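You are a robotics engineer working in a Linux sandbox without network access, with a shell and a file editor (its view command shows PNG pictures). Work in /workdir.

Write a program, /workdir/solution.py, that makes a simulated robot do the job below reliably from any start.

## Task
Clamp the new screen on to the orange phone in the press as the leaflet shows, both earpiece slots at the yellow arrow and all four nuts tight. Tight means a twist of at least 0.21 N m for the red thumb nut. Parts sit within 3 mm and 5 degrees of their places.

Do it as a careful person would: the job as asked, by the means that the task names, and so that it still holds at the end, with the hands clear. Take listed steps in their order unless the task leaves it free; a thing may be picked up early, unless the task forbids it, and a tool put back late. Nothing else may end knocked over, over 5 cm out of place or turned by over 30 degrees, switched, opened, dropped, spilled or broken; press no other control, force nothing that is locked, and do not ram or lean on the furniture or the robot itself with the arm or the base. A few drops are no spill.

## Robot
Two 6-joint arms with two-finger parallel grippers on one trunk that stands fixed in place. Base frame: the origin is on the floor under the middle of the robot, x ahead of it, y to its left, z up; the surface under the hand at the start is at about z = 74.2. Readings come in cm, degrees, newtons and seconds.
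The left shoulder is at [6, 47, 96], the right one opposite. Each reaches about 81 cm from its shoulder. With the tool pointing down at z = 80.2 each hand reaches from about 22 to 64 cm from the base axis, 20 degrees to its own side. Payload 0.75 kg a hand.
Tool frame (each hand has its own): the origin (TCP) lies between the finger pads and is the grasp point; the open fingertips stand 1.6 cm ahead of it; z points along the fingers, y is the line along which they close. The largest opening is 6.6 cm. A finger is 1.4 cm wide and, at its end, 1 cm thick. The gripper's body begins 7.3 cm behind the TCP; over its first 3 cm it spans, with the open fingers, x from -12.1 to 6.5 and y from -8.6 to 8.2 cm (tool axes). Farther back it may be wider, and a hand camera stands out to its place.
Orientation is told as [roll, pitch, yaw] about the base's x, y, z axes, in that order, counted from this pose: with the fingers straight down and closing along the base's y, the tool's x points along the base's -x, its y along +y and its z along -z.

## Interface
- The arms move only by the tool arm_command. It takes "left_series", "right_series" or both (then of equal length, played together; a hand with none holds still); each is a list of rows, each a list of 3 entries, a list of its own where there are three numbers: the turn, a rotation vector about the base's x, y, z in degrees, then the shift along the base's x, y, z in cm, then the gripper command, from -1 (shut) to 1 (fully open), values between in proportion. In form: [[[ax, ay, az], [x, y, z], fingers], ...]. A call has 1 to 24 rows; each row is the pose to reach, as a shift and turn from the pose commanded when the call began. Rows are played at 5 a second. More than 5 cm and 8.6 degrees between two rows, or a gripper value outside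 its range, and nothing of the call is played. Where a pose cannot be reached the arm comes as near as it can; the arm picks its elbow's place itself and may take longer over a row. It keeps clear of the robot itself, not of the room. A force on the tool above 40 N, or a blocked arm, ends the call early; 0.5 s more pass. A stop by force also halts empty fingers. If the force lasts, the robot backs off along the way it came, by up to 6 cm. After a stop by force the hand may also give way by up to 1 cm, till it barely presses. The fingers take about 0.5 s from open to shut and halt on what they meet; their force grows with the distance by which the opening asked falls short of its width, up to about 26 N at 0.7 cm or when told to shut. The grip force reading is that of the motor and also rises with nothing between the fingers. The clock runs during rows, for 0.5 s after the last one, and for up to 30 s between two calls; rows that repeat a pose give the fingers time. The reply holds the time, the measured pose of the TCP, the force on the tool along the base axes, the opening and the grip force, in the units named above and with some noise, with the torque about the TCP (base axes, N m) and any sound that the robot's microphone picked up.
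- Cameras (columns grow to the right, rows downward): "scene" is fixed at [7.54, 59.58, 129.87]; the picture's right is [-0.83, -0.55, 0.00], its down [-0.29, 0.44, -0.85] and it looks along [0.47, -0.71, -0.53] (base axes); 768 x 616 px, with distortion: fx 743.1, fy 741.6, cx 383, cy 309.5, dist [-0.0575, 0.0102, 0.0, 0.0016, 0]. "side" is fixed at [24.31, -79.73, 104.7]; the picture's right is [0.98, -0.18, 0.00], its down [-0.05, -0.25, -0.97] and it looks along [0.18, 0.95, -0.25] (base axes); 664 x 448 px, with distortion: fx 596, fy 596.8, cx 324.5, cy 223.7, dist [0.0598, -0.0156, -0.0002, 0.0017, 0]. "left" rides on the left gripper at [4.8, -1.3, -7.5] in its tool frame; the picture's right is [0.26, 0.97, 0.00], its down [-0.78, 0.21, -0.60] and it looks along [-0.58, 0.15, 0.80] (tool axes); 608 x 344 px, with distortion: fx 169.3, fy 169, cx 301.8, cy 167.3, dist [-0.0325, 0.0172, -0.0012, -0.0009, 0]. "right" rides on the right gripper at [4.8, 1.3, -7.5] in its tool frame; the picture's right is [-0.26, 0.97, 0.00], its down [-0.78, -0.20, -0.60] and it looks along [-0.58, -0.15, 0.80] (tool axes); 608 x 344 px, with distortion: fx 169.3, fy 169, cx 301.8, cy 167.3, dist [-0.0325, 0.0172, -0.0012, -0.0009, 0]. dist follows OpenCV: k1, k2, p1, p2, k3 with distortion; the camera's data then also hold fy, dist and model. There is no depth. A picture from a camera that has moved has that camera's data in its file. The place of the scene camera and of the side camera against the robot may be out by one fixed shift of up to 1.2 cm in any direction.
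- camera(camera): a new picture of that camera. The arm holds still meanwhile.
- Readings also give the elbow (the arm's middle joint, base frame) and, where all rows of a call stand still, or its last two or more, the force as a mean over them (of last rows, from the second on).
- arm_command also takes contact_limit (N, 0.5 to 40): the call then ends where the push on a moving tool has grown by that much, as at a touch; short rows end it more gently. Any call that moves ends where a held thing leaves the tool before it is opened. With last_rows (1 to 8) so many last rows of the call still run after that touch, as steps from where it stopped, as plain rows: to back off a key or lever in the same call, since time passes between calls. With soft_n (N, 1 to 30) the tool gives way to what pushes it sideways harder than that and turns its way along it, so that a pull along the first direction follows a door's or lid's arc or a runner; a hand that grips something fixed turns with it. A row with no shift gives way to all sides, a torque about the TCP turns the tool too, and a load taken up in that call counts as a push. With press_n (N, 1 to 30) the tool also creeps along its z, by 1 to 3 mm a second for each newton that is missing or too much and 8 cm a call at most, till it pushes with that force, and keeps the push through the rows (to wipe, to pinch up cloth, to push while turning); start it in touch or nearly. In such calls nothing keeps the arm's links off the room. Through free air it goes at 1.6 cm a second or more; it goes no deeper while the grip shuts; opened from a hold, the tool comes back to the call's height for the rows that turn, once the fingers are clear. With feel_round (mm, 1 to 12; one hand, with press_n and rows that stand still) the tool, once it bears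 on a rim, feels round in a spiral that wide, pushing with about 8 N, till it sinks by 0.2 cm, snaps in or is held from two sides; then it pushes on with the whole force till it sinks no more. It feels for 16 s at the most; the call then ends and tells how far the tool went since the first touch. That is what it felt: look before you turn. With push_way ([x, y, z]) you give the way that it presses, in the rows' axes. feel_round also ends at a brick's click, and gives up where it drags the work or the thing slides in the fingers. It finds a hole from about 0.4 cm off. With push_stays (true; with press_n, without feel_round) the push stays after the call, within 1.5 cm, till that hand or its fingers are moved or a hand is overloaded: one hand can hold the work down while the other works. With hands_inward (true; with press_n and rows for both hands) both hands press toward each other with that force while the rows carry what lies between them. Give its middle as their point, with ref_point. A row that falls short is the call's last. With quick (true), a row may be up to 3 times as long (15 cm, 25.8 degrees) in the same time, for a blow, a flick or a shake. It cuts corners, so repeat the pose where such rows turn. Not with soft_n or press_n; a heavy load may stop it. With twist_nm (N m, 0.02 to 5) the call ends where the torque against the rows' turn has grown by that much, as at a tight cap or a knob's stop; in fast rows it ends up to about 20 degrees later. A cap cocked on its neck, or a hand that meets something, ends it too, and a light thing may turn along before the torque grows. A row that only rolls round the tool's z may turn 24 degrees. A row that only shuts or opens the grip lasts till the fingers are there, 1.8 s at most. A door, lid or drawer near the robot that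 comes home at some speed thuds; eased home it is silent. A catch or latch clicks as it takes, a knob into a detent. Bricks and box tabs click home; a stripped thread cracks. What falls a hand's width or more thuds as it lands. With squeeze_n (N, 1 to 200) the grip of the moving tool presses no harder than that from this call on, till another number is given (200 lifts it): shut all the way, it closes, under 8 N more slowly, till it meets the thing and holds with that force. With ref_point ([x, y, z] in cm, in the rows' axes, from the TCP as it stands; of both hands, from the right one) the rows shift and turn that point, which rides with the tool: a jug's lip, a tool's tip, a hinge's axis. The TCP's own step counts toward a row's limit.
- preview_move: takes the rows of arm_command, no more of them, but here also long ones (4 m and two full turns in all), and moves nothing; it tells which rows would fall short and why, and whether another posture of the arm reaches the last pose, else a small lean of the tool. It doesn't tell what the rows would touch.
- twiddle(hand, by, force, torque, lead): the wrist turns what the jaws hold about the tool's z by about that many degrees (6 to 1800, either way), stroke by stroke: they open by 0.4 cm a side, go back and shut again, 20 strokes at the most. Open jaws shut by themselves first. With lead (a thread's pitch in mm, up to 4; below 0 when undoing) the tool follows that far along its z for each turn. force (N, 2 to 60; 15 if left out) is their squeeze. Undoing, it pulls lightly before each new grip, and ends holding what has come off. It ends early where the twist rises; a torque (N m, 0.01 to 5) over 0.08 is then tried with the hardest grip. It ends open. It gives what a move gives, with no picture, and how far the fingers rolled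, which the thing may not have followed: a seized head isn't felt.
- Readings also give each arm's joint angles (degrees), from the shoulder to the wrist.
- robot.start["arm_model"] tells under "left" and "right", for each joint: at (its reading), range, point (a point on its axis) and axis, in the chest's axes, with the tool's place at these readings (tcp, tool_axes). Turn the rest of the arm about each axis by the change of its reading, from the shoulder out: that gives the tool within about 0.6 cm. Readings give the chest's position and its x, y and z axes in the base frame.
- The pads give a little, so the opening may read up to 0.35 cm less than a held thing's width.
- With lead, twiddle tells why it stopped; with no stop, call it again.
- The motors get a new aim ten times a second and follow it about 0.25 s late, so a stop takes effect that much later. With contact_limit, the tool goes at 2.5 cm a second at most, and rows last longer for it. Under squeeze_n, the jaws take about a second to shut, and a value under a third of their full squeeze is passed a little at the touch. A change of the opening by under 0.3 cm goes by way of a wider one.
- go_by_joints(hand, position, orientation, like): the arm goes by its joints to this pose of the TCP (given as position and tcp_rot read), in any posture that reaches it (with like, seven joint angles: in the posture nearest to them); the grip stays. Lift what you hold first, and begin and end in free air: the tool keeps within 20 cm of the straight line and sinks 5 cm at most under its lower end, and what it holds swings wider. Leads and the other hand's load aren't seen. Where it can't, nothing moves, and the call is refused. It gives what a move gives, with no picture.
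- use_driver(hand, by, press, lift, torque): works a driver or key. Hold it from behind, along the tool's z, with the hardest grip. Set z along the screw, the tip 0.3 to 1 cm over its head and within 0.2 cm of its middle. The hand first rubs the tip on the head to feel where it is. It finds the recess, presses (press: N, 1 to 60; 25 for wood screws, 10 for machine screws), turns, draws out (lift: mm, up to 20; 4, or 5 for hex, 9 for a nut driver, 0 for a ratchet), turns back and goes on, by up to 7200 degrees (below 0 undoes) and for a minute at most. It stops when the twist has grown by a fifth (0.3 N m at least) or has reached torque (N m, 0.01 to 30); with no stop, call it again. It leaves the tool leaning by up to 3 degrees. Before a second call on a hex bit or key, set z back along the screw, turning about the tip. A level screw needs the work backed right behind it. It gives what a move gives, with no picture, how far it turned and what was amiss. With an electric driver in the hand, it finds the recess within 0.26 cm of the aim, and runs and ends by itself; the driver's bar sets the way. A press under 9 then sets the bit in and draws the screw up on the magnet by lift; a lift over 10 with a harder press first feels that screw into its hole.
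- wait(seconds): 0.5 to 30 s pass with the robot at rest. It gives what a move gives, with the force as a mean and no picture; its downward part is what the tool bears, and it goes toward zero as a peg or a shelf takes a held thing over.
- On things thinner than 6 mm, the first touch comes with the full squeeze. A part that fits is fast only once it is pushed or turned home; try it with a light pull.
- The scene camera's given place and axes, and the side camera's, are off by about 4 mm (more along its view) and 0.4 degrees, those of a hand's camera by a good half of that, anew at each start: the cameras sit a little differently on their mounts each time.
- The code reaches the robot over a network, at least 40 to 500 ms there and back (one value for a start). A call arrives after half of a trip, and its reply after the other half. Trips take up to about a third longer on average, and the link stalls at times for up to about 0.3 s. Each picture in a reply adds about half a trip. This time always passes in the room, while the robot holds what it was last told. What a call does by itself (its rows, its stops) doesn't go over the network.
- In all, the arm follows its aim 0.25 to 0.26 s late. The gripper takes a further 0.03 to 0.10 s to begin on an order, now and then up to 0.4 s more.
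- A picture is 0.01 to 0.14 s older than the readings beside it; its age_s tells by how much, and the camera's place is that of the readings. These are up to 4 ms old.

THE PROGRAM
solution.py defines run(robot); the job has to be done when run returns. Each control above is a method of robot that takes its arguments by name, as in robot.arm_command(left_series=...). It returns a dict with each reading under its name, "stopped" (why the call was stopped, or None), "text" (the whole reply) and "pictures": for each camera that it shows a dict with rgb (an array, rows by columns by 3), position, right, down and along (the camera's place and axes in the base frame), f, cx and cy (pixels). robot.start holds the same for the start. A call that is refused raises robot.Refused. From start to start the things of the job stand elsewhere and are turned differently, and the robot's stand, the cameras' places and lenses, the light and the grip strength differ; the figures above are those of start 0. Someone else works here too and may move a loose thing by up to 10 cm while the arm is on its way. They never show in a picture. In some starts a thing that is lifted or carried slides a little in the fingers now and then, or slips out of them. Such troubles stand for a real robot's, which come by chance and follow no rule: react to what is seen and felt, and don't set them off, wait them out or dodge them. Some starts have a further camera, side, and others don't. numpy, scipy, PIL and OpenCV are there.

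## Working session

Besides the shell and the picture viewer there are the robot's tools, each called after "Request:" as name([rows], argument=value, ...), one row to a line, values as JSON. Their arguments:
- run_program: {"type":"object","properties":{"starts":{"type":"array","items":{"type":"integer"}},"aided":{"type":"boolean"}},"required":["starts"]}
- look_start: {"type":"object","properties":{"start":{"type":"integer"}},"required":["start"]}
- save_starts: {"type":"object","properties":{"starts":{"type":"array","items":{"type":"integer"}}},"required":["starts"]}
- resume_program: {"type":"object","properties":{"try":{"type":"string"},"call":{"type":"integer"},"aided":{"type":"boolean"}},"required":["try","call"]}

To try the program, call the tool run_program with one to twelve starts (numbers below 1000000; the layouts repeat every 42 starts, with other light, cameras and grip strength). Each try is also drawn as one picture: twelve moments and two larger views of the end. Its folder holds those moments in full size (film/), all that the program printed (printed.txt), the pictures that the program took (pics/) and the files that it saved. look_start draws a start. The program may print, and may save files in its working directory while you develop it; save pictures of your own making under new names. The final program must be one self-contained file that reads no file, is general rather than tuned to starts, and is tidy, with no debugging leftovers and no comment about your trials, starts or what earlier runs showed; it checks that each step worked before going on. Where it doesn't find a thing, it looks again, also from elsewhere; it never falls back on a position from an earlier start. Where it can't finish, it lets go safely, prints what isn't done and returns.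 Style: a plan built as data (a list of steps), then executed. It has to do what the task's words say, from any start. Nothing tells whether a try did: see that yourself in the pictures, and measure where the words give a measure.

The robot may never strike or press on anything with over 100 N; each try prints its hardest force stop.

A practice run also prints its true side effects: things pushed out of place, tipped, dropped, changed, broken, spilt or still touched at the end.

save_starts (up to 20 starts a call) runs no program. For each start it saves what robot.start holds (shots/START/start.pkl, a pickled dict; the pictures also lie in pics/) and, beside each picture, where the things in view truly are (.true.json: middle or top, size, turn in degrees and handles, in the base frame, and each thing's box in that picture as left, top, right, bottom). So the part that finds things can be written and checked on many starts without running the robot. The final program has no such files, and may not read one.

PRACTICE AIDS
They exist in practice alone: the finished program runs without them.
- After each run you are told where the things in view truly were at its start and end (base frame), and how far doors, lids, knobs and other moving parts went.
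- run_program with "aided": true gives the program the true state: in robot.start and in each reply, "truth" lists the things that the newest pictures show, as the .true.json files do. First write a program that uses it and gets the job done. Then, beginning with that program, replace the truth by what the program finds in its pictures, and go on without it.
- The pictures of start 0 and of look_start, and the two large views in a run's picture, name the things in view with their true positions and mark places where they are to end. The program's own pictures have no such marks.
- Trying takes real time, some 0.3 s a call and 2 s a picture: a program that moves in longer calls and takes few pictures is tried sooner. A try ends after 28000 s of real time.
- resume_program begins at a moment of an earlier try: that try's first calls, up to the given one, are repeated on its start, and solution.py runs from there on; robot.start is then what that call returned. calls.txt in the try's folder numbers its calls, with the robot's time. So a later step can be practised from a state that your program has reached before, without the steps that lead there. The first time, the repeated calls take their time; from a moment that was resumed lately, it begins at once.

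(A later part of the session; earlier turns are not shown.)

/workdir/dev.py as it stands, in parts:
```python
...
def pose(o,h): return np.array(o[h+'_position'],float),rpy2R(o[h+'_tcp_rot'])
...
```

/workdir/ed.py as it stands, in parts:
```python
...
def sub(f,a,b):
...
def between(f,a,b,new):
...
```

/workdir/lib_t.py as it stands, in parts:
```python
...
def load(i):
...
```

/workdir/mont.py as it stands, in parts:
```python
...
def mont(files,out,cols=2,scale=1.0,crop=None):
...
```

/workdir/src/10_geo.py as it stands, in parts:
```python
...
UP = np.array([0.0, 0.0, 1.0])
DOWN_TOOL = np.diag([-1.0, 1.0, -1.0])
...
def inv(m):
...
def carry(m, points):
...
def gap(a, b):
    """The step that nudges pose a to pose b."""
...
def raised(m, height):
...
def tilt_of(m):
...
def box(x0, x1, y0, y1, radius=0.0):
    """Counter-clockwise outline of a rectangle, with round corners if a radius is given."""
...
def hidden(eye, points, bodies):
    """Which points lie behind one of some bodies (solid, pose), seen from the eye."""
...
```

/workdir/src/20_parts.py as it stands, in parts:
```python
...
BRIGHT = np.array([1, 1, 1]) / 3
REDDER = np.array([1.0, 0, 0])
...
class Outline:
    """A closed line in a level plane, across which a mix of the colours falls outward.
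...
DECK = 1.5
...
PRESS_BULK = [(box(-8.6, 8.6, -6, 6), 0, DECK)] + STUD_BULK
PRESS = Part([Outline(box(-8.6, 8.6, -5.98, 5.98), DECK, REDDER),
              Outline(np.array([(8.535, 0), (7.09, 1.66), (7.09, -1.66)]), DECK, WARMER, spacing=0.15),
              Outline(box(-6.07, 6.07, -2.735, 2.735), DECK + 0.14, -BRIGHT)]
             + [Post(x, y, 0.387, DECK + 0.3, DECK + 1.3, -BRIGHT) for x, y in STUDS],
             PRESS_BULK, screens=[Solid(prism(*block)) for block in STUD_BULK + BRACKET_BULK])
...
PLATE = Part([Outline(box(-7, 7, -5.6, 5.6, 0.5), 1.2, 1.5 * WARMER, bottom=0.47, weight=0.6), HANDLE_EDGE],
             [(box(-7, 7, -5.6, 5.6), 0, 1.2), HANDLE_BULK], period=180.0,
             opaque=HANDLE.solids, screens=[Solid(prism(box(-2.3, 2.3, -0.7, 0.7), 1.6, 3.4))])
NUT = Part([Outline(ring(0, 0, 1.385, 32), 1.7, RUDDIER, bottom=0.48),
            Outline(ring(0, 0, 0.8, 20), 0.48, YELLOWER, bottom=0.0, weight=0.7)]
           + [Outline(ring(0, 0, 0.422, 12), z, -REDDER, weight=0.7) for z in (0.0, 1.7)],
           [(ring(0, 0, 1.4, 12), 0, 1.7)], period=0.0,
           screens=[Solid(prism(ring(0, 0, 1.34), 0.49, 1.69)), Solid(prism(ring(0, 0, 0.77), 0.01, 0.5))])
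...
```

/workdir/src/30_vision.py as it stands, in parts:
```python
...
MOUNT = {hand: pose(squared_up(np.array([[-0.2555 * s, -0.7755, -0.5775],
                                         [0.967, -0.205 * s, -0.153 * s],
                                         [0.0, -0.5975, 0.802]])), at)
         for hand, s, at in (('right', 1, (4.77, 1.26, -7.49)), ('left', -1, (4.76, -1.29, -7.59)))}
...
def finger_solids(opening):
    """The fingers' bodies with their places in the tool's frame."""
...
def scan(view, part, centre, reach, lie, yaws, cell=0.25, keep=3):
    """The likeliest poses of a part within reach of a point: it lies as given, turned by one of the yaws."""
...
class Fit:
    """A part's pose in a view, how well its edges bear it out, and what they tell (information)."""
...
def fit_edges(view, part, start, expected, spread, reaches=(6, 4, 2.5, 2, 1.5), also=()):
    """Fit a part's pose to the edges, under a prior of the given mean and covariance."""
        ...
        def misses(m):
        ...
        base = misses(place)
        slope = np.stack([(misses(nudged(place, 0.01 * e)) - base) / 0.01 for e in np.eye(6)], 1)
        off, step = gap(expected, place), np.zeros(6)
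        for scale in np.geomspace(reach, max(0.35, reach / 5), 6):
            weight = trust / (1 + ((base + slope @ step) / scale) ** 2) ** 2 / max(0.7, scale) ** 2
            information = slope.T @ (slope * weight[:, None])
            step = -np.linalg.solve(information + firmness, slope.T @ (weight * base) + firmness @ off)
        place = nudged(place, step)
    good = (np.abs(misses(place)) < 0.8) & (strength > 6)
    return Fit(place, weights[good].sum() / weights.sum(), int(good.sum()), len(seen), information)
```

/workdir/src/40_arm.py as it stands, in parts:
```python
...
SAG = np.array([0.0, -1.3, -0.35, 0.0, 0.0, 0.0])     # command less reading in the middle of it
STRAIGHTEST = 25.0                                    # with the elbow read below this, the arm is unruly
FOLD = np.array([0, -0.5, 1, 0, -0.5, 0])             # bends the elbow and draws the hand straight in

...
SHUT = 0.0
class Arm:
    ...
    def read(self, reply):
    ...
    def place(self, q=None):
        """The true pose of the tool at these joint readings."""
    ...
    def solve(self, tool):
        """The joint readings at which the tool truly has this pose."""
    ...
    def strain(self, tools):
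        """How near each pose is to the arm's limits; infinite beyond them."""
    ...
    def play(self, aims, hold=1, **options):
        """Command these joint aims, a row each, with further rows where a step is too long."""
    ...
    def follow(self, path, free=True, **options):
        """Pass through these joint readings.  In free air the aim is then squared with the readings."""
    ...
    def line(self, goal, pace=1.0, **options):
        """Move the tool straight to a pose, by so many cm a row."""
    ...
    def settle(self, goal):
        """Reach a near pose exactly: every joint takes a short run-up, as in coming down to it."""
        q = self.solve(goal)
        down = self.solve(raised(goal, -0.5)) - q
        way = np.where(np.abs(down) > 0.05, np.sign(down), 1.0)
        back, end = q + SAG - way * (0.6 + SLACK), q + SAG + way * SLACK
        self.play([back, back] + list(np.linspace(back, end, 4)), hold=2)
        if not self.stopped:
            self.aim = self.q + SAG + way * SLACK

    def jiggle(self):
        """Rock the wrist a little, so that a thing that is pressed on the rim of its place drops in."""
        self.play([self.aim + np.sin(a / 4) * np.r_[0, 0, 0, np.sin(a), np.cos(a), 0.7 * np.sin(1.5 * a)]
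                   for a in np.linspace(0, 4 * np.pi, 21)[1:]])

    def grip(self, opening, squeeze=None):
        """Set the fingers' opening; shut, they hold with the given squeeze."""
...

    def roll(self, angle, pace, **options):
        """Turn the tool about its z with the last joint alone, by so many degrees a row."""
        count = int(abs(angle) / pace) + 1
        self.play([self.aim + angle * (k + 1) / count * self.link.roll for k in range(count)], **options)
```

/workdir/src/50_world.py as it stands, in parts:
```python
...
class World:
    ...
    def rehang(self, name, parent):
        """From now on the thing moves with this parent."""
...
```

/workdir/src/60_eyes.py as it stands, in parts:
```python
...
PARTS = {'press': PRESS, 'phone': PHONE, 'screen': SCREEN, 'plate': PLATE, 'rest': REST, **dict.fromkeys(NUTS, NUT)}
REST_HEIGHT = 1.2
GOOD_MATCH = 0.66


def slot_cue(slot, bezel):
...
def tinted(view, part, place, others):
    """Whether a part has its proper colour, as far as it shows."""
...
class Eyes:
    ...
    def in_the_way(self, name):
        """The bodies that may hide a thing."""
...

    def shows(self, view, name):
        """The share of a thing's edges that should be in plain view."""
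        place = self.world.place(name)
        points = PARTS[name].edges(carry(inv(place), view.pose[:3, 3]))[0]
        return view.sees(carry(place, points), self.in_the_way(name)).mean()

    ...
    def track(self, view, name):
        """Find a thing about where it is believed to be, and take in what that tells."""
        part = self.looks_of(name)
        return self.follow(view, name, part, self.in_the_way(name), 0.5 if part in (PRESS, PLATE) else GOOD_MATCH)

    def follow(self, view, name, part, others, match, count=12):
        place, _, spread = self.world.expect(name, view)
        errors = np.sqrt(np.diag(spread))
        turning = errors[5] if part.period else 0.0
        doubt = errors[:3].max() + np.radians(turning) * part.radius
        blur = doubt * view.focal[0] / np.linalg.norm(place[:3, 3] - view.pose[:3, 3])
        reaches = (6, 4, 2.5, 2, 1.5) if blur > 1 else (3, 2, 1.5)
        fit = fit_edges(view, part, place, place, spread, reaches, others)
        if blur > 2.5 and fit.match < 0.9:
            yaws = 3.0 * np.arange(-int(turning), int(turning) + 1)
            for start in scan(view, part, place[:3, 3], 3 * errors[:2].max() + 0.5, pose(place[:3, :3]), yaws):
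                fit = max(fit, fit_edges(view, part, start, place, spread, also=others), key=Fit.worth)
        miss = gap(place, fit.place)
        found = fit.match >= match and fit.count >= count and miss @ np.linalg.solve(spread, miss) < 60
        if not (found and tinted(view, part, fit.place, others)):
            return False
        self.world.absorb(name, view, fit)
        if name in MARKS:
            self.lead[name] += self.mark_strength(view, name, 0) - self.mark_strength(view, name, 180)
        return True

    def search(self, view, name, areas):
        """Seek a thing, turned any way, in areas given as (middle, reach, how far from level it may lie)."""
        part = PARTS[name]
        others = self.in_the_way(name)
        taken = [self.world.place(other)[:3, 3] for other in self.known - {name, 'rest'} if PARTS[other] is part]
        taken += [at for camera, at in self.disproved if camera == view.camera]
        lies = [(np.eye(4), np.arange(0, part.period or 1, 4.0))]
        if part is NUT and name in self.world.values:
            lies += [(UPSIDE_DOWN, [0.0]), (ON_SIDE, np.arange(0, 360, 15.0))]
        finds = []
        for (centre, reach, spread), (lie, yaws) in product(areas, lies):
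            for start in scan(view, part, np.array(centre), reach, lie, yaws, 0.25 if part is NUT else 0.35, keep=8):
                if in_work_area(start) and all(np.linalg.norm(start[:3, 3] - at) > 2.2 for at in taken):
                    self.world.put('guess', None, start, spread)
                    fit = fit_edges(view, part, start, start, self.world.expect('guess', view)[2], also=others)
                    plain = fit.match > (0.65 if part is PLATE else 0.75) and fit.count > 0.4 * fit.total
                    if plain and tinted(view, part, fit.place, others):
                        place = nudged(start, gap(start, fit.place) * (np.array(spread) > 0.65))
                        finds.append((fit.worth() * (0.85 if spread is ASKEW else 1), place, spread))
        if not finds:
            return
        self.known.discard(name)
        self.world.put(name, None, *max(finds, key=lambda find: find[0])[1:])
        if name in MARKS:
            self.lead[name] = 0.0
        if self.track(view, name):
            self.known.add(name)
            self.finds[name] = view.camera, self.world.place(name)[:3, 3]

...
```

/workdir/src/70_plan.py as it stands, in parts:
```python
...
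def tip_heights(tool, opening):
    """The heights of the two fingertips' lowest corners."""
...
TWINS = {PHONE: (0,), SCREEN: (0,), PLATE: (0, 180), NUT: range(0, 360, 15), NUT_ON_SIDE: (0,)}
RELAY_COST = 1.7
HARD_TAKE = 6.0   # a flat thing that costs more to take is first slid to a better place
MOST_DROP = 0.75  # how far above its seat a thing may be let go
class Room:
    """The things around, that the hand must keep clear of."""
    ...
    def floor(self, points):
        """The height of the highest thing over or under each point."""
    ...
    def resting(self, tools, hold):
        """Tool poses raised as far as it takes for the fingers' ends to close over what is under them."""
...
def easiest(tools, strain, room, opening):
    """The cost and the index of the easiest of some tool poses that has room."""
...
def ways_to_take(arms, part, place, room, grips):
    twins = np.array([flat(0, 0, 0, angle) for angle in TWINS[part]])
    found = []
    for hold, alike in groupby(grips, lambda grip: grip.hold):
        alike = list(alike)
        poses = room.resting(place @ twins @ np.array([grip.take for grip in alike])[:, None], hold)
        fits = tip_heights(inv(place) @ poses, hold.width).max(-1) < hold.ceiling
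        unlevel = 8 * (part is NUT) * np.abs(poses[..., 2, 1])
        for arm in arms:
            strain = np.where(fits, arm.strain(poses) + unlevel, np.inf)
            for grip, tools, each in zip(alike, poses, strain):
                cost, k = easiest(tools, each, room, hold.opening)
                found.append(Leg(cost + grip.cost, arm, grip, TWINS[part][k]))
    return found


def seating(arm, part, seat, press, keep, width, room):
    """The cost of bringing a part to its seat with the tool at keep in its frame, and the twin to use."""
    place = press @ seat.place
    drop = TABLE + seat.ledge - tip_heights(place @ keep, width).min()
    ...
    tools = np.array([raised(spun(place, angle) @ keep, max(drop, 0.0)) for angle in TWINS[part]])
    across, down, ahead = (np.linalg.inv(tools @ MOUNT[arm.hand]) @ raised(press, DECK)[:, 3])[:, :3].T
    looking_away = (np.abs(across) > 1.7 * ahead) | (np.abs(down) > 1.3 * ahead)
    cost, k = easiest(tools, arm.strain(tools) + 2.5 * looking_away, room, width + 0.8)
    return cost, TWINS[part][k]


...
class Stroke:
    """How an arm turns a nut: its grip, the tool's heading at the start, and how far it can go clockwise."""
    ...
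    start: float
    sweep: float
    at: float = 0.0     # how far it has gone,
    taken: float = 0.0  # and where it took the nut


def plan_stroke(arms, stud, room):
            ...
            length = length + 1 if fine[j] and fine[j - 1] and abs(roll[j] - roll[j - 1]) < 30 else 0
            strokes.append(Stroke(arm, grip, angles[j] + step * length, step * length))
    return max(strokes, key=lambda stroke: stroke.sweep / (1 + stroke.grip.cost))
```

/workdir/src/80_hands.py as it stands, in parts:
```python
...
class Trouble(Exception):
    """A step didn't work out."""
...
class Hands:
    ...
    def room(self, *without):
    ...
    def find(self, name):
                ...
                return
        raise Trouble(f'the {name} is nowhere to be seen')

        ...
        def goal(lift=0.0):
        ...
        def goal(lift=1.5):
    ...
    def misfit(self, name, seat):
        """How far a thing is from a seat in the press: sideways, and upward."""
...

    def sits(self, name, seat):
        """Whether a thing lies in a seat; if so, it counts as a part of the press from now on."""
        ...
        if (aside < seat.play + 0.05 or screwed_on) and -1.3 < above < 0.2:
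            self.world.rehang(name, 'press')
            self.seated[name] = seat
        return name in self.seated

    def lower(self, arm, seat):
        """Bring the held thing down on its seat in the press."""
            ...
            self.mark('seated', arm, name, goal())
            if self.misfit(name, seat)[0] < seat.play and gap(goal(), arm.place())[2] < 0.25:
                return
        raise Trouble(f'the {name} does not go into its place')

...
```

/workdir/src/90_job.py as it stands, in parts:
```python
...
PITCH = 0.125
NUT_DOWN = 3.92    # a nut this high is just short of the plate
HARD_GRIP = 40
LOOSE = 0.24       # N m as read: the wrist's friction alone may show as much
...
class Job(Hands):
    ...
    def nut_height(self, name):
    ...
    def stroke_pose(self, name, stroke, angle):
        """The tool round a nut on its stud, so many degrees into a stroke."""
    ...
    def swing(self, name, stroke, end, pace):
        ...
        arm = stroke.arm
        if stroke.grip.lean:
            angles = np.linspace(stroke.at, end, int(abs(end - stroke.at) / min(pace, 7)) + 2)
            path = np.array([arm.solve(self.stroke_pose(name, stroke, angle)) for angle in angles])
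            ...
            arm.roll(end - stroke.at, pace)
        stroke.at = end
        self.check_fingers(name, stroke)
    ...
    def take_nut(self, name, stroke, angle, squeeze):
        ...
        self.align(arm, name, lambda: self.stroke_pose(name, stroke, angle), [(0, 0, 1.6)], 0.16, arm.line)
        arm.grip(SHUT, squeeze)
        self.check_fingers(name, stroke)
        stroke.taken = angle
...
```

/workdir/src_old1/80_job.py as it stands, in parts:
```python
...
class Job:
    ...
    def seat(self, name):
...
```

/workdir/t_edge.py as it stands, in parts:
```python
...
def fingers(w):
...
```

```bash
cd /workdir; ./lg 032_start28 | grep -n '' | sed -n '1,400p' | grep -B8 -A14 '#187' | cut -c1-190; echo ------; ./lg 032_start11 | grep -B10 -A6 -m2 'TROUBLE.*nut' | cut -c1-190
```

```text
42:#165 t=330 hover nut 2 miss [-0.06 0.1  0.43 -0.19 -0.03 -0.26] w 2.58 Fz 3.80 tips [0.41 0.41] in press [ 4.97  4.39  5.01  0.18 -0.11 -90.26]
43:#167 t=332 seated nut 2 miss [-0.09 0.05 -0.12 -0.34 -1.29 0.55] w 2.53 Fz 7.40 tips [0.42 0.42] in press [ 5.01  4.4  4.46  1.2  0.85 -89.44]
44:#170 t=335 left nut 2 miss [0. 0. 0. 0. 0. 0.] w 3.51 Fz -5.70 tips [3.79 3.78] in press [ 5.03  4.38  4.43  1.1  0.29 -88.8 ]
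45:#170 t=335 stroke right lean 0 sweep 335.00
46:#179 t=354   twist nut 2 335 z 4.47 Mz -0.01 w 2.64 F [13. 11. -3.] P [42.43 -5.36] -94.8 
47:#184 t=367   twist nut 2 335 z 4.38 Mz 0.01 w 2.65 F [13. 12. -3.] P [42.4 -5.35] -94.8 
48:   v59 right nut 2 FAIL 0.06 3/50 0.00
49:   v59 right nut 2 FAIL 0.08 4/50 0.00
50:#187 t=372 TROUBLE screw a nut on to stud 1 : the nut 2 is not where it was
51:   v62 scene plate FAIL 0.63 49/78 0.00
52:   v62 scene press FAIL 0.30 91/394 0.00
53:   v62 REGAIN False 0.37 138/377 [0. 0. 0.]
54:   v63 side plate FAIL 0.04 3/78 0.00
55:   v63 side press FAIL 0.06 13/377 0.00
56:   v63 REGAIN False 0.10 30/310 [0. 0. 0.]
57:#201 t=449 route nut 4 [ 42.53 -20.74 74.21] yaw 1 cost 0.07  right lean 5 skew [0. 0. 0.] w 2.65
58:#209 t=475 down nut 4 miss [ 0.21 0.07 -0.08 0.29 -0.54 1.92] w 4.39 Fz 2.70 tips [0.32 0.33] z 0.01 tilt 0.0
59:#212 t=479 lifted nut 4 miss [ 0.16 0.15 -0.15 0.39 -0.78 2.7 ] w 2.62 Fz -7.50 tips [0.26 0.26] z 2.06 tilt 0.5
60:   v71 right plate FAIL 0.49 33/78 0.00
61:   v71 right nut 4 FAIL 0.51 15/50 0.00
62:  align [-0.2  0.1  0.07] looks 1 moves 6
63:#225 t=508 hover nut 4 miss [-0.2  0.1  0.57 -0.11 0.25 0.05] w 2.54 Fz 3.30 tips [0.19 0.18] in press [ 4.97 4.24 5.15 -0.24 -0.13 0.05]
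64:#227 t=510 seated nut 4 miss [-0.09 0.02 -0.03 3.7 -0.31 -0.61] w 2.54 Fz 9.20 tips [0.15 0.13] in press [ 4.91 4.35 4.56 0.01 3.71 -0.61]
------
#138 t=245 down nut 3 miss [-0.04 0.23 -0.14 0.22 0.35 0.53] w 4.35 Fz 3.80 tips [0.27 0.25] z 0.02 tilt 0.0
#141 t=249 lifted nut 3 miss [-0.03 0.17 -0.32 -0.26 0.29 -0.07] w 2.51 Fz -8.30 tips [0.08 0.07] z 1.70 tilt 0.9
  align [ 0.02 -0.08 -0.02] looks 1 moves 3
#152 t=276 hover nut 3 miss [ 0.02 -0.08 0.48 0.03 -0.09 -0.3 ] w 2.51 Fz 4.20 tips [0.14 0.12] in press [  5.13  4.46  5.06  0.05  0.1 -105.3 ]
#154 t=278 seated nut 3 miss [ 0.01 -0.04 0.04 -0.02 0.34 -0.29] w 2.51 Fz 4.80 tips [0.17 0.14] in press [  5.1   4.44  4.61  -0.28  -0.28 -105.28]
#157 t=281 left nut 3 miss [0. 0. 0. 0. 0. 0.] w 3.53 Fz -6.90 tips [3.5 3.53] in press [  5.08  4.51  4.48  1.36  0.48 -106.04]
#157 t=281 stroke left lean -15 sweep 85.00
#170 t=305   twist nut 3 85 z 4.52 Mz 0.05 w 2.63 F [-21. 15.  1.] P [47.18 9.11] -80.4 
   v52 left nut 3 FAIL 0.04 2/50 0.00
   v52 left nut 3 FAIL 0.09 5/50 0.00
#173 t=310 TROUBLE screw a nut on to stud 1 : the nut 3 is not where it was
#177 t=314 route nut 4 [ 51.39 -19.55 74.21] yaw -2 cost 2.81  right lean -35 skew [0. 0. 0.] w 2.65
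#185 t=346 down nut 4 miss [-0.05 -0.19 -0.07 -0.48 -0.11 0.23] w 4.41 Fz 3.40 tips [0.32 0.34] z 0.01 tilt 0.0
#188 t=350 lifted nut 4 miss [ 0.16 -0.08 -0.09 -0.8 -0.07 -0.28] w 2.51 Fz -6.90 tips [0.3 0.32] z 1.97 tilt 0.5
  align [0.16 0.11 0.16] looks 1 moves 6
#201 t=376 hover nut 4 miss [ 0.16 0.11 0.66 0.1 -0.36 -0.06] w 2.50 Fz 4.00 tips [0.5 0.52] in press [ 4.96  4.64  5.25  0.23 -0.42 134.94]
#202 t=377 jiggle nut 4 miss [ 0.16 0.19 0.36 0.58 -0.58 -0.09] w 2.50 Fz 4.90 tips [0.5 0.52] z 4.98 tilt 0.9
--
#445 t=778   twist nut 2 335 z 4.68 Mz 0.09 w 2.56 F [-3. 2. 1.] P [46.69 8.58] -84.4 
#451 t=792   twist nut 2 335 z 4.55 Mz 0.06 w 2.74 F [-9. 8. -1.] P [46.69 8.59] -84.3 
#457 t=806   twist nut 2 335 z 4.41 Mz 0.13 w 2.53 F [-4. 2. -1.] P [46.67 8.6 ] -84.4 
#463 t=820   twist nut 2 335 z 4.28 Mz 0.09 w 2.74 F [-3. 1. 2.] P [46.67 8.59] -84.5 
#468 t=834   twist nut 2 335 z 4.15 Mz 0.05 w 2.61 F [-6. 6. -0.] P [46.68 8.6 ] -84.5 
#473 t=846   twist nut 2 284 z 4.02 Mz 0.04 w 2.54 F [-3. -0. 2.] P [46.67 8.6 ] -84.5 
CHECKPOINT 6 call 475 STEP screw a nut on to stud 3 t=848
#475 t=848 route nut 3 [53.21 5.34 78.86] yaw 166 cost 2.95  left lean 35 skew [0. 0. 0.] w 2.65
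   v114 left nut 3 FAIL 0.14 7/50 0.00
   v114 left nut 3 FAIL 0.21 10/50 0.00
#478 t=855 TROUBLE screw a nut on to stud 3 : the nut 3 is not where it was
#486 t=882 route nut 1 [63.03 -8.29 74.2 ] yaw 2 cost 5.27 relay right lean 35 skew [0. 0. 0.] w 2.65
   v119 right nut 4 FAIL 0.66 18/59 0.00
  align [ 0.21 -0.03 0.09] looks 1 moves 3
#497 t=913 down nut 1 miss [-0.03 -0.05 -0.07 0.17 -0.34 0.63] w 4.40 Fz 2.70 tips [0.34 0.33] z -0.01 tilt 0.0
#500 t=917 lifted nut 1 miss [-0.09 -0.15 -0.25 -0.13 0.45 -0.85] w 2.68 Fz -8.40 tips [0.14 0.16] z 1.52 tilt 0.1
#508 t=930 aside nut 1 miss [0. 0. 0. 0. 0. 0.] w 3.70 Fz -7.30 tips [3.78 3.73] z -0.00 tilt 0.0
```

```bash
cd /workdir; python calls.py 032_start28 176 188; cat calls.py
```

```text
177 r 2 [0.18 0.46 1.78] [ 1.58 -1.03 -0.16] -> [46.01, -11.78, 80.53] [  42.4   48.3   63.3   -3.    71.2 -167.6] [ 7.  6. -6.] 0.02 4.25 
178 r 4 [0. 0. 0.] [0. 0. 0.] -> [45.99, -11.74, 80.77] [  42.5   48.1   63.3   -3.    71.4 -167.6] [0. 0. 0.] 0.02 2.64 
179 r 22 [ 0. -0.  0.] [-0.65  0.93 24.97] -> [46.01, -11.56, 80.96] [ 42.5  47.9  63.1  -2.8  71.3 167.1] [13. 11. -3.] -0.01 2.64 
180 r 1 [0. 0. 0.] [0. 0. 0.] -> [45.99, -11.57, 80.96] [ 42.5  47.9  63.2  -2.8  71.3 167.1] [15. 13. -4.] 0.04 4.17 
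181 r 17 [-0.  0. -0.] [  0.65  -0.93 -24.97] -> [46.0, -11.62, 80.78] [  42.5   47.8   63.8   -2.9   70.5 -167.4] [15. 13. -2.] -0.05 4.17 
183 r 4 [0. 0. 0.] [0. 0. 0.] -> [45.97, -11.76, 80.82] [  42.5   47.7   63.8   -3.    70.8 -167.6] [8. 7. 1.] 0.04 2.65 
184 r 22 [ 0. -0.  0.] [-0.65  0.93 24.97] -> [46.01, -11.53, 81.11] [ 42.5  47.6  63.4  -2.7  71.  166.9] [13. 12. -3.] 0.01 2.65 
185 r 1 [0. 0. 0.] [0. 0. 0.] -> [46.01, -11.54, 81.13] [ 42.5  47.6  63.4  -2.7  71.  167.4] [ 7.  7. -3.] 0.0 4.15 
186 r 17 [-0.  0. -0.] [  0.65  -0.93 -24.97] -> [46.06, -11.56, 81.3] [  42.5   47.6   63.2   -2.8   71.3 -167.4] [ 8.  6. -2.] -0.07 4.15 
import pickle,sys,glob,numpy as np
np.set_printoptions(suppress=True,linewidth=220,precision=2)
L=pickle.load(open(glob.glob(f'/workdir/runs/{sys.argv[1]}*/log.pkl')[0],'rb'))
for i in range(int(sys.argv[2]),min(len(L),int(sys.argv[3]))):
    n,k,o=L[i]
    if n=='camera': continue
    h='left' if 'left_series' in k or k.get('hand')=='left' else 'right'
    rows=k.get(h+'_series',[[0,0,0]])
    print(i,h[0],len(rows),np.array(rows[-1][1]),np.array(rows[-1][0]),'->',o[h+'_position'],np.delete(o[h+'_joint angles'],2),np.round(o[h+'_contact_force']),o[h+'_moment'][2],o[h+'_width'],o.get('stopped') or '')
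```

```bash
cd /workdir; ls runs/032_start28* | head -80 | tr '\n' ' '; python - <<'E'
from mont import mont
import glob
d=glob.glob('runs/032_start28*')[0]
fs=sorted(glob.glob(d+'/m_05[4-8]*'))[-2:]+glob.glob(d+'/fail_059*')+sorted(glob.glob('runs/032_start11*/fail_052*'))
print(fs); mont(fs,'v.png',2,0.62)
E
```

```text
calls.txt ck_0.pkl ck_1.pkl ck_2.pkl ck_3.pkl ck_4.pkl ck_5.pkl ck_6.pkl ck_7.pkl ck_8.pkl ck_9.pkl ck_end.pkl fail_002_nut1.jpg fail_002_nut2.jpg fail_002_phone.jpg fail_006_nut2.jpg fail_059_nut2.jpg fail_062_plate.jpg fail_062_press.jpg fail_063_plate.jpg fail_063_press.jpg fail_071_nut4.jpg fail_071_plate.jpg fail_114_nut2.jpg fail_121_nut2.jpg fail_145_nut2.jpg fail_210_nut1.jpg film.png log.pkl log.txt m_011_down.jpg m_012_lifted.jpg m_014_hover.jpg m_015_seated.jpg m_016_left.jpg m_019_down.jpg m_020_lifted.jpg m_022_aside.jpg m_025_down.jpg m_026_lifted.jpg m_032_down.jpg m_033_lifted.jpg m_035_hover.jpg m_036_seated.jpg m_037_left.jpg m_042_down.jpg m_043_lifted.jpg m_045_hover.jpg m_046_seated.jpg m_047_left.jpg m_050_down.jpg m_051_lifted.jpg m_053_hover.jpg m_054_seated.jpg m_055_left.jpg m_068_down.jpg m_069_lifted.jpg m_071_hover.jpg m_072_seated.jpg m_073_hover.jpg m_074_seated.jpg m_075_left.jpg m_101_down.jpg m_102_lifted.jpg m_104_hover.jpg m_105_seated.jpg m_106_left.jpg m_116_down.jpg m_117_lifted.jpg m_120_aside.jpg m_123_down.jpg m_124_lifted.jpg m_126_hover.jpg m_127_seated.jpg m_128_left.jpg m_149_down.jpg m_150_lifted.jpg m_152_hover.jpg m_153_seated.jpg m_154_left.jpg ['runs/032_start28/m_054_seated.jpg', 'runs/032_start28/m_055_left.jpg', 'runs/032_start28/fail_059_nut2.jpg', 'runs/032_start11/fail_052_nut3.jpg']
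```

View /workdir/v.png

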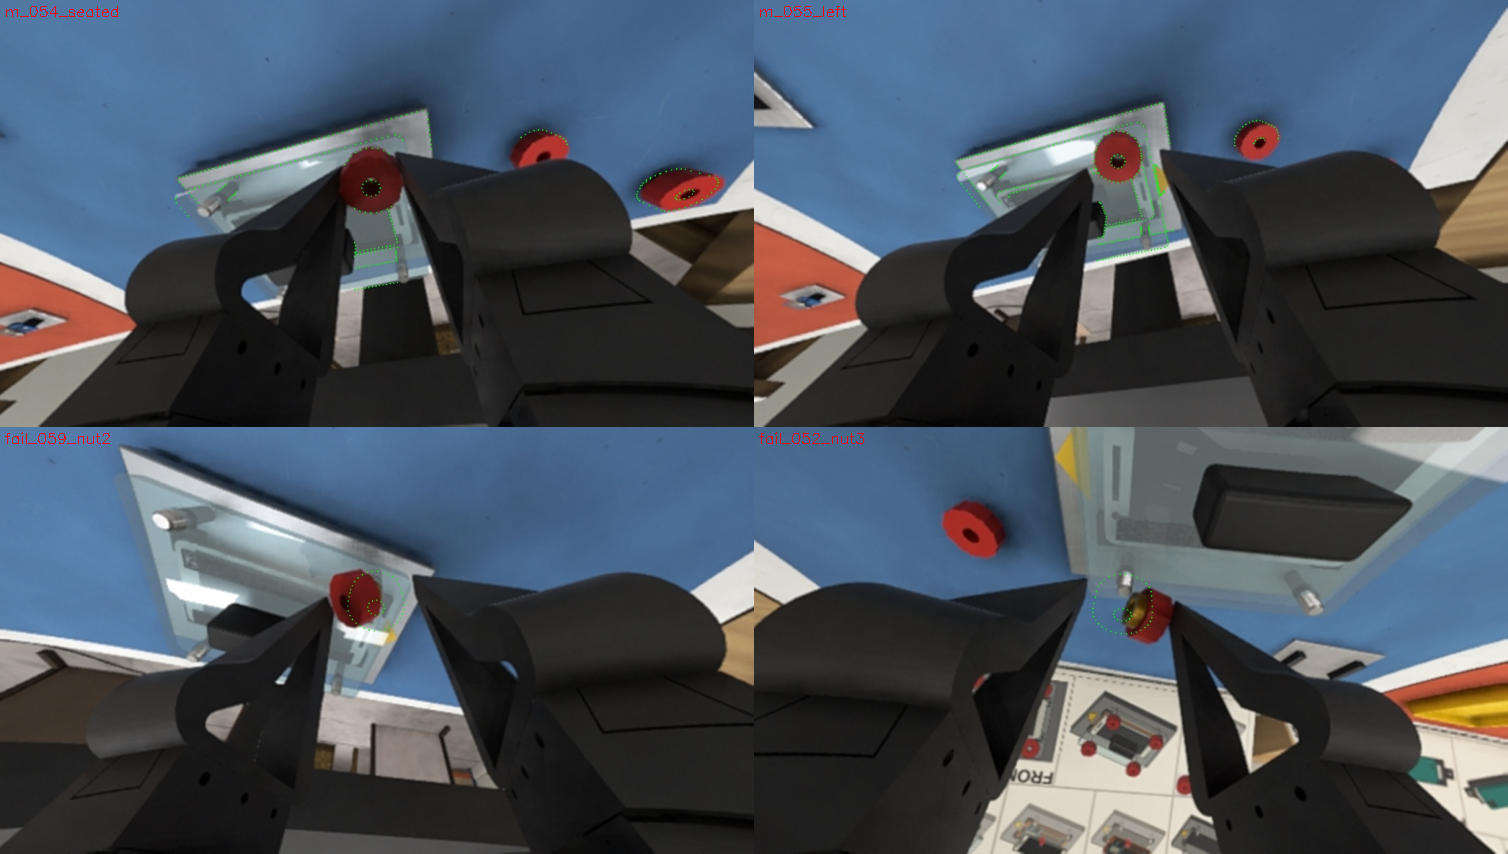

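```bash
cd /workdir; cat lib_t.py | head -20; cat t9.py | head -30; cat > t17.py <<'E'
import glob,re,pickle,numpy as np
exec(''.join(open(f).read()+'\n' for f in sorted(glob.glob('src/*.py'))))
pts=np.c_[Outline(box(-8.6,8.6,-6,6),DECK,BRIGHT,spacing=3).points]
print(len(pts))
out=[]
for d in sorted(glob.glob('runs/03*')+glob.glob('runs/02[5-9]*')):
    try: L=pickle.load(open(d+'/log.pkl','rb')); T=open(d+'/log.txt').read().split('\n')
    except Exception: continue
    ck=None
    for l in T:
        m=re.match(r'CHECKPOINT (\w+)',l)
        if m:
            try: ck=pickle.load(open(f'{d}/ck_{m.group(1)}.pkl','rb'))
            except Exception: ck=None
        m=re.match(r'#(\d+) t=\d+ (hover (\w+)|TROUBLE.*press is not to be seen)',l)
        if m and ck and 'press' in ck['values']:
            n,k,o=L[int(m.group(1))]; h=k.get('camera') or ('left' if 'left_series' in k else 'right')
            j=int(m.group(1))
            while h+'_position' not in L[j][2]: j-=1
            o=L[j][2]
            tool=pose(Rotation.from_euler('xyz',o[h+'_tcp_rot'],degrees=True).as_matrix()@DOWN_TOOL,o[h+'_position'])
            if not m.group(3): tool=raised(tool,-2)
            P=carry(inv(tool@MOUNT[h])@ck['values']['press'],pts)
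            s=((np.abs(P[:,0])<1.75*P[:,2])&(np.abs(P[:,1])<1.0*P[:,2])).mean()
            c=carry(inv(tool@MOUNT[h])@ck['values']['press'],[0,0,DECK])
            out.append((round(s,2),d[5:],m.group(1),m.group(3) or 'NOTSEEN',(c[:2]/c[2]).round(2)))
for o in sorted(out,key=lambda o:o[0])[:14]+[o for o in out if o[3]=='NOTSEEN']: print(*o)
print(len(out))
E
python t17.py
```

```text
import pickle,json
def load(i):
    s=pickle.load(open(f'/workdir/shots/{i}/start.pkl','rb'))
    th={}
    for c in s['pictures']:
        for t in json.load(open(f'/workdir/shots/{i}/pics/000_{c}.true.json'))['things']:
            k=(t['name'],tuple(t.get('centre',t.get('top',[]))))
            if k not in th: th[k]=t
    return s,list(th.values())
from load import *
import copy,json
def from_ck(path):
    d=pickle.load(open(path,'rb'))
    class R: pass
    r=R(); r.start=d['start']; job=Job(r); w=job.world
    w.values,w.parents,w.slots,w.cov=d['values'],d['parents'],d['slots'],d['cov']; job.eyes.known,job.eyes.lead=d['known'],d['lead']
    job.seated={n:min(list(SEATS.values())+STUD_SEATS,key=lambda s:np.abs(s.place-p).sum()) for n,p in d['seated'].items()}; job.mat=Solid(d['mat'])
    for h,a in job.arms.items(): a.__dict__.update(d['arms'][h])
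    return job
if __name__=='__main__':
    job=from_ck('runs/024_start2/ck_end.pkl'); w=job.world
    for n in NUTS: print(n,w.place(n,'press')[:3,3].round(2),w.place(n,'press')[:3,2].round(2))
    room=job.room('nut 1'); start=w.place('nut 1'); arm=job.arms['right']
    for g in TIPPING_GRIPS:
        P_,S=strains(arm,NUT,[start],[g.take]); P_=P_[0,0];S=S[0,0]
        k=np.argmin(S+8*np.abs(P_[:,2,1])); print(g.lean,S[k].round(2),P_[k,:3,2].round(2),P_[k,2,1].round(2),round(room.clearance(P_[k],4.4,graze=True),2),round(room.clearance(P_[k],3.4,graze=True),2))
    import cv2
    j=json.load(open('runs/024_start2/pics/578_right.json')); j['rgb']=cv2.imread('runs/024_start2/pics/578_right.png')[...,::-1].copy()
    cv2.imwrite('v.png',cv2.resize(j['rgb'][...,::-1],None,fx=2,fy=2))
20
0.45 028_start4 237 nut [-0.34 -1.38]
0.55 027_start29 627 nut [-0.38 -0.85]
0.55 028_start6 353 nut [ 0.2  -0.83]
0.55 032_start11 201 nut [ 0.55 -0.8 ]
0.55 032_start11 208 nut [ 0.53 -0.75]
0.55 032_start28 225 nut [-0.63 -0.88]
0.55 032_start28 231 nut [-0.73 -0.91]
0.6 025_start5 418 nut [-0.27 -0.6 ]
0.6 028_start1 471 nut [-0.54 -0.55]
0.6 028_start4 312 nut [-0.33 -0.61]
0.6 028_start6 407 nut [ 0.17 -0.76]
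0.6 028_start7 383 nut [-0.31 -0.76]
0.6 032_start11 428 nut [-0.69 -0.51]
0.6 032_start27 170 nut [ 0.57 -0.62]
1.0 032_start28 443 NOTSEEN [0.17 0.14]
0.9 032_start39 342 NOTSEEN [0.19 0.34]
147
```

```bash
cd /workdir; python - <<'E'
s=open('t17.py').read()
s=s.replace("s=((np.abs(P[:,0])<1.75*P[:,2])&(np.abs(P[:,1])<1.0*P[:,2])).mean()","s=((np.abs(P[:,0])<1.75*P[:,2])&(np.abs(P[:,1])<1.0*P[:,2])&~hidden(MOUNT[h][:3,3],carry(MOUNT[h],P),finger_solids(o[h+'_width']))).mean()")
s=s.replace("(c[:2]/c[2]).round(2)","(c[:2]/c[2]).round(2),round(tilt_of(tool)),h").replace('[:14]','[:24]')
open('t17.py','w').write(s)
E
python t17.py; W=140 ./lg 032_start28 '^$' | grep -B8 -A3 '#443 t';  W=140 ./lg 032_start39 '^$' | grep -B6 -A3 '#342 t'
```

```text
20
0.1 032_start5 135 nut [-0.36  0.16] 22 left
0.15 025_start5 157 nut [-0.38  0.17] 22 left
0.2 032_start11 152 nut [-0.33  0.2 ] 28 left
0.2 032_start39 342 NOTSEEN [0.19 0.34] 39 right
0.25 032_start28 443 NOTSEEN [0.17 0.14] 13 right
0.25 032_start28 468 nut [0.17 0.15] 15 right
0.3 025_start5 357 nut [-0.03  0.24] 20 left
0.3 028_start1 471 nut [-0.54 -0.55] 2 left
0.3 032_start27 170 nut [ 0.57 -0.62] 8 right
0.35 025_start5 128 plate [0.05 0.  ] 41 right
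0.35 027_start8 297 nut [-0.04  0.14] 10 left
0.35 032_start27 401 nut [0.4  0.11] 19 right
0.35 032_start34 109 screen [ 0.02 -0.3 ] 9 left
0.35 032_start34 235 nut [ 0.54 -0.5 ] 9 right
0.35 032_start5 452 nut [-0.42 -0.74] 3 left
0.4 026_start29 72 phone [-0.01 -0.25] 24 left
0.4 026_start29 139 screen [-0.   -0.29] 21 left
0.4 026_start8 41 phone [ 0.02 -0.29] 1 left
0.4 026_start8 147 nut [ 0.57 -0.5 ] 15 right
0.4 026_start8 382 nut [ 0.38 -0.6 ] 23 right
0.4 027_start47 87 screen [ 0.01 -0.26] 2 left
0.4 027_start47 138 nut [0.05 0.28] 22 left
0.4 027_start8 47 phone [ 0.03 -0.28] 2 left
0.4 027_start8 74 screen [ 0.02 -0.29] 2 left
0.25 032_start28 443 NOTSEEN [0.17 0.14] 13 right
0.2 032_start39 342 NOTSEEN [0.19 0.34] 39 right
147
   v115 right nut 1 ok 0.98 49/50 0.08
   v116 right press ok 0.76 67/368 0.09 lead 14.93
   v116 right nut 1 ok 0.91 46/50 0.03
#437 t=883 down nut 1 miss [-0.13 -0.03 -0.27 -0.26 0.38 1.12] w 4.44 Fz 3.60 tips [0.14 0.12] z 0.03 tilt 0.0
   v117 right press ok 0.71 57/369 0.04 lead 15.54
   v117 right nut 1 ok 0.90 30/50 0.11
#440 t=887 lifted nut 1 miss [ 0.  -0.06 -0.21 -0.18 0.65 1.31] w 2.54 Fz -8.20 tips [0.2 0.19] z 1.42 tilt 0.7
   v118 right nut 1 ok 0.87 28/50 0.11
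#443 t=893 TROUBLE screw a nut on to stud 3 : the press is not to be seen in its place
   v119 right nut 4 ok 1.00 31/50 0.36
   v119 right nut 1 ok 0.93 31/50 0.07
   v120 right nut 4 ok 0.97 38/50 0.06
   v90 right nut 4 ok 0.91 46/50 0.01
#333 t=683 down nut 4 miss [ 0.1  0.08 0.01 0.08 -0.12 -0.13] w 4.41 Fz 3.00 tips [0.41 0.4 ] z -0.01 tilt 0.0
   v91 right press ok 0.69 69/382 0.03 lead 22.27
   v91 right nut 4 ok 0.90 31/50 0.07
#336 t=687 lifted nut 4 miss [ 0.03 -0.04 -0.06 0.04 -0.19 -0.67] w 2.55 Fz -9.00 tips [0.35 0.34] z 1.81 tilt 0.6
   v92 right nut 4 ok 0.72 24/50 0.04
#342 t=704 TROUBLE screw a nut on to stud 3 : the press is not to be seen in its place
   v93 right nut 1 ok 0.89 45/50 0.33
   v93 right press ok 0.79 117/388 0.13 lead 22.51
   v93 right nut 4 ok 0.90 31/50 0.01
```

```bash
cd /workdir; cp -r src src_old4; cat > e.py <<'E'
from ed import *
# B: tolerance at close range
sub('30_vision.py',"""    good = (np.abs(misses(place)) < 0.8) & (strength > 6)
""","""    tolerance = max(0.8, 0.055 * view.focal[0] / np.linalg.norm(place[:3, 3] - view.pose[:3, 3]))
    good = (np.abs(misses(place)) < tolerance) & (strength > 6)
""")
sub('60_eyes.py',"""GOOD_MATCH = 0.66
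""","""GOOD_MATCH = 0.66
FAIR_MATCH = {PRESS: 0.5, PLATE: 0.5, NUT: 0.56}  # parts that reflections or shadows often break up
""")
sub('60_eyes.py',"self.in_the_way(name), 0.5 if part in (PRESS, PLATE) else GOOD_MATCH)","self.in_the_way(name), FAIR_MATCH.get(part, GOOD_MATCH))")
# A: rivals
sub('60_eyes.py',"""    def shows(self, view, name):""","""    def rivals(self, name):
        \"\"\"Where the other things of the same looks are.\"\"\"
        return [self.world.place(other)[:3, 3] for other in self.known - {name} if PARTS[other] is PARTS[name]]

    def afloat(self, name, place):
        \"\"\"Whether a nut at a place would have nothing under its middle.\"\"\"
        under = Room(self.world, self.known - {name}).floor(carry(place, [0.85 * UP]))[0]
        return PARTS[name] is NUT and carry(place, NUT.cloud)[:, 2].min() > under + 0.7

    def shows(self, view, name):""")
between('60_eyes.py',"        fit = fit_edges(view, part, place, place, spread, reaches, others)","        miss = gap(place, fit.place)","""
        def fit_from(start, *how):
            fit = fit_edges(view, part, start, place, spread, *how, also=others)
            own = max(2.0, np.linalg.norm(fit.place[:3, 3] - place[:3, 3]))
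            if any(np.linalg.norm(fit.place[:3, 3] - at) < own for at in self.rivals(name)):
                fit.match = 0.0
            return fit

        fit = fit_from(place, reaches)
        if blur > 2.5 and fit.match < 0.9:
            yaws = 3.0 * np.arange(-int(turning), int(turning) + 1)
            starts = scan(view, part, place[:3, 3], 3 * errors[:2].max() + 0.5, pose(place[:3, :3]), yaws)
            fit = max([fit, *map(fit_from, starts)], key=Fit.worth)
""")
sub('60_eyes.py',"""        taken = [self.world.place(other)[:3, 3] for other in self.known - {name, 'rest'} if PARTS[other] is part]
        taken += [at for camera, at in self.disproved if camera == view.camera]
""","""        taken = self.rivals(name) + [at for camera, at in self.disproved if camera == view.camera]
""")
sub('60_eyes.py',"if plain and tinted(view, part, fit.place, others):","if plain and tinted(view, part, fit.place, others) and not self.afloat(name, fit.place):")
sub('80_hands.py',"""        raise Trouble(f'the {name} is nowhere to be seen')""","""        self.eyes.disproved.clear()
        raise Trouble(f'the {name} is nowhere to be seen')""")
# D
sub('70_plan.py',"""        poses = room.resting(place @ twins @ np.array([grip.take for grip in alike])[:, None], hold)
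        fits = tip_heights(inv(place) @ poses, hold.width).max(-1) < hold.ceiling
""","""        meant = twins @ np.array([grip.take for grip in alike])[:, None]
        poses = room.resting(place @ meant, hold)
        fits = ((tip_heights(inv(place) @ poses, hold.width).max(-1) < hold.ceiling)
                & (np.linalg.norm((inv(place) @ poses - meant)[..., :2, 3], axis=-1) < 0.5))
""")
# F
between('70_plan.py',"    across, down, ahead = (np.linalg.inv(tools @ MOUNT","    return cost, TWINS[part][k]","""    costs = arm.strain(tools)
    if costs.min() < np.inf:
        costs += 10 * np.maximum(0.5 - sight_of_press(arm.hand, tools, width, press), 0)
    cost, k = easiest(tools, costs, room, width + 0.8)
""")
sub('70_plan.py',"""def seating(arm, part""","""def sight_of_press(hand, tools, opening, press):
    \"\"\"For each tool pose, the share of the press's rim that the hand's camera sees past the fingers.\"\"\"
    rim = np.concatenate([carry(inv(tool) @ press, PRESS_RIM) for tool in tools])
    across, down, ahead = carry(inv(MOUNT[hand]), rim).T
    seen = (np.abs(across) < 1.75 * ahead) & (np.abs(down) < ahead)
    seen &= ~hidden(MOUNT[hand][:3, 3], rim, finger_solids(opening))
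    return seen.reshape(len(tools), -1).mean(1)


def seating(arm, part""")
sub('70_plan.py',"""RELAY_COST = 1.7
""","""PRESS_RIM = Outline(PRESS_BULK[0][0], DECK, REDDER, spacing=3).points
RELAY_COST = 1.7
""")
# C
sub('70_plan.py',"""    sweep: float
    at: float = 0.0 ""","""    sweep: float
    merit: float
    at: float = 0.0 """)
sub('70_plan.py',"""            strokes.append(Stroke(arm, grip, angles[j] + step * length, step * length))
    return max(strokes, key=lambda stroke: stroke.sweep / (1 + stroke.grip.cost))""","""            shaky = elbow[np.arange(j - length, j + 1)].min() < STEADY
            merit = length * (0.6 if shaky else 1.0) / (1 + grip.cost)
            strokes.append(Stroke(arm, grip, angles[j] + step * length, step * length, merit))
    return max(strokes, key=lambda stroke: stroke.merit)""")
sub('40_arm.py',"""FOLD = np""","""STEADY = 48.0                                         # and below this it trembles
FOLD = np""")
sub('40_arm.py',"""    def jiggle(self):""","""    def downhill(self, q):
        \"\"\"The way that each joint turns as the tool goes down from these readings.\"\"\"
        down = self.solve(raised(self.place(q), -0.5)) - self.solve(self.place(q))
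        return np.where(np.abs(down) > 0.05, np.sign(down), 0.0)

    def jiggle(self):""")
sub('40_arm.py',"""        down = self.solve(raised(goal, -0.5)) - q
        way = np.where(np.abs(down) > 0.05, np.sign(down), 1.0)
""","""        way = np.where(self.downhill(q) < 0, -1.0, 1.0)
""")
sub('40_arm.py',"""    def roll(self, angle, pace, **options):""","""    def pinch(self, squeeze):
        \"\"\"Shut the fingers with the aim in the middle of the dead bands, so that the hand doesn't creep.\"\"\"
        self.opening, self.squeeze = SHUT, squeeze
        self.play([self.q + SAG], hold=3)

    def roll(self, angle, pace, **options):""")
sub('90_job.py',"""        arm.grip(SHUT, squeeze)
        self.check_fingers""","""        arm.pinch(squeeze)
        self.check_fingers""")
between('90_job.py',"        if stroke.grip.lean:\n            angles","        stroke.at = end","""        bearing = BEARING * (arm.opening == SHUT and self.nut_height(name) > NUT_CAUGHT)
        start = arm.solve(self.stroke_pose(name, stroke, stroke.at))
        offset = (arm.q - start) * (arm.opening == SHUT)
        if bearing:
            arm.line(raised(arm.place(), -bearing), free=False, hold=0)
        if stroke.grip.lean:
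            angles = np.linspace(stroke.at, end, int(abs(end - stroke.at) / min(pace, 7)) + 2)[1:]
            path = [arm.solve(raised(self.stroke_pose(name, stroke, angle), -bearing)) + offset for angle in angles]
            arm.follow(path, free=arm.opening != SHUT)
        else:
            arm.roll(end - stroke.at, pace)
""")
sub('90_job.py',"""NUT_DOWN = 3.92    # a nut this high is just short of the plate
""","""NUT_DOWN = 3.92    # a nut this high is just short of the plate,
NUT_CAUGHT = 4.25  # and one below this has surely caught its thread;
BEARING = 0.2      # till then the hand bears down on it by so much
""")
# E
between('80_hands.py',"    def sits(self, name, seat):","            self.world.rehang(name, 'press')","""    def on_stud(self, name, seat):
        \"\"\"Whether a nut has sunk over the top of a seat's stud.\"\"\"
        aside, above = self.misfit(name, seat)
        return PARTS[name] is NUT and aside < 0.6 and -1.3 < above < -0.1

    def sits(self, name, seat):
        \"\"\"Whether a thing lies in a seat; if so, it counts as a part of the press from now on.\"\"\"
        aside, above = self.misfit(name, seat)
        if (aside < seat.play + 0.05 and -1.3 < above < 0.2) or self.on_stud(name, seat):
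""")
sub('80_hands.py',"""            if self.misfit(name, seat)[0] < seat.play and gap(goal(), arm.place())[2] < 0.25:
""","""            home = self.misfit(name, seat)[0] < seat.play and gap(goal(), arm.place())[2] < 0.25
            if home or self.on_stud(name, seat):
""")
sub('90_job.py',"""                return name
        for _ in range(5):""","""                return name
        names = [name for name in names if self.misfit(name, seat)[0] < 2.6] or names
        for _ in range(5):""")
E
python e.py && python build.py dev x_check.py && grep -n "Stroke(" src/*.py x*.py t*.py | head; cat t4.py | head -40
```

```text
src/70_plan.py:306:            strokes.append(Stroke(arm, grip, angles[j] + step * length, step * length, merit))
from load import *
from lib_t import load
import sys,time
TN={'press':'screen press','phone':'orange phone','screen':'new phone screen','plate':'clear press plate'}
class R: pass
def setup(i):
    s,T=load(i); r=R(); r.start=s; job=Job(r); w=job.world
    for n,tn in TN.items():
        t=[t for t in T if t['name']==tn][0]; w.put(n,None,flat(*t['centre'][:2],t['foot_top_z'][0],t['yaw']),LYING)
    for n,t in zip(NUTS,[t for t in T if t['name']=='red thumb nut']): w.put(n,None,flat(*t['centre'][:2],TABLE,0),LYING)
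    w.put('rest',None,raised(w.place('screen'),-1.2),LYING); job.eyes.known=set(PARTS)
    x,y,_=job.room().points[:-1].T; job.mat=Solid(prism(box(x.min(),x.max(),y.min(),y.max()),TABLE-1,TABLE+9))
    return job
def desc(leg,place): 
    g=leg.grip; q=leg.arm.solve(spun(place,leg.twin)@g.take)
    return f'{leg.arm.hand[0]}{g.lean}'+(f's{yaw_of(g.take@inv(g.keep)):.0f}' if abs(yaw_of(g.take@inv(g.keep)))>1 else '')+('E' if g.hold.spins==(90,) else '')+(f'/{abs(np.degrees(np.arcsin(g.take[2,1]))):.0f}' if abs(g.take[2,1])>.01 else '')+(f'e{q[2]:.0f}' if q[2]<40 else '')
if __name__=='__main__':
  for i in (range(int(sys.argv[1]),42,2) if len(sys.argv)==2 else map(int,sys.argv[1:])):
    job=setup(i); w=job.world; out=f'{i:2d}'; t0=time.time(); A=list(job.arms.values())
    def route(names,seat):
        c,leg,rel,n=min((job.route(n,seat) for n in names),key=lambda r:r[0])
        return n,('XXXX' if c==np.inf else f'{desc(leg,w.place(n))} {c:.1f}'+'>'*rel)
    for n in('phone','screen','plate'):
        out+=' |'+route([n],SEATS[n])[1]; w.put(n,'press',SEATS[n].place,LYING)
    left=list(NUTS); out+=' ||'
    for s in STUD_SEATS:
        n,d=route(left,s); left.remove(n); w.put(n,'press',raised(s.place,-.6),LYING)
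        s=plan_stroke(A,w.place(n),job.room(n)); out+=f' {d} [{s.arm.hand[0]}{s.grip.lean}/{s.sweep:.0f}]'
    print(out,f'{time.time()-t0:.0f}s',flush=True)
```

```bash
cd /workdir; (python t4.py 0 > o1.txt 2>&1; python t4.py 1 > o2.txt 2>&1) > /dev/null 2>&1 &
```

```text
(no output)
```

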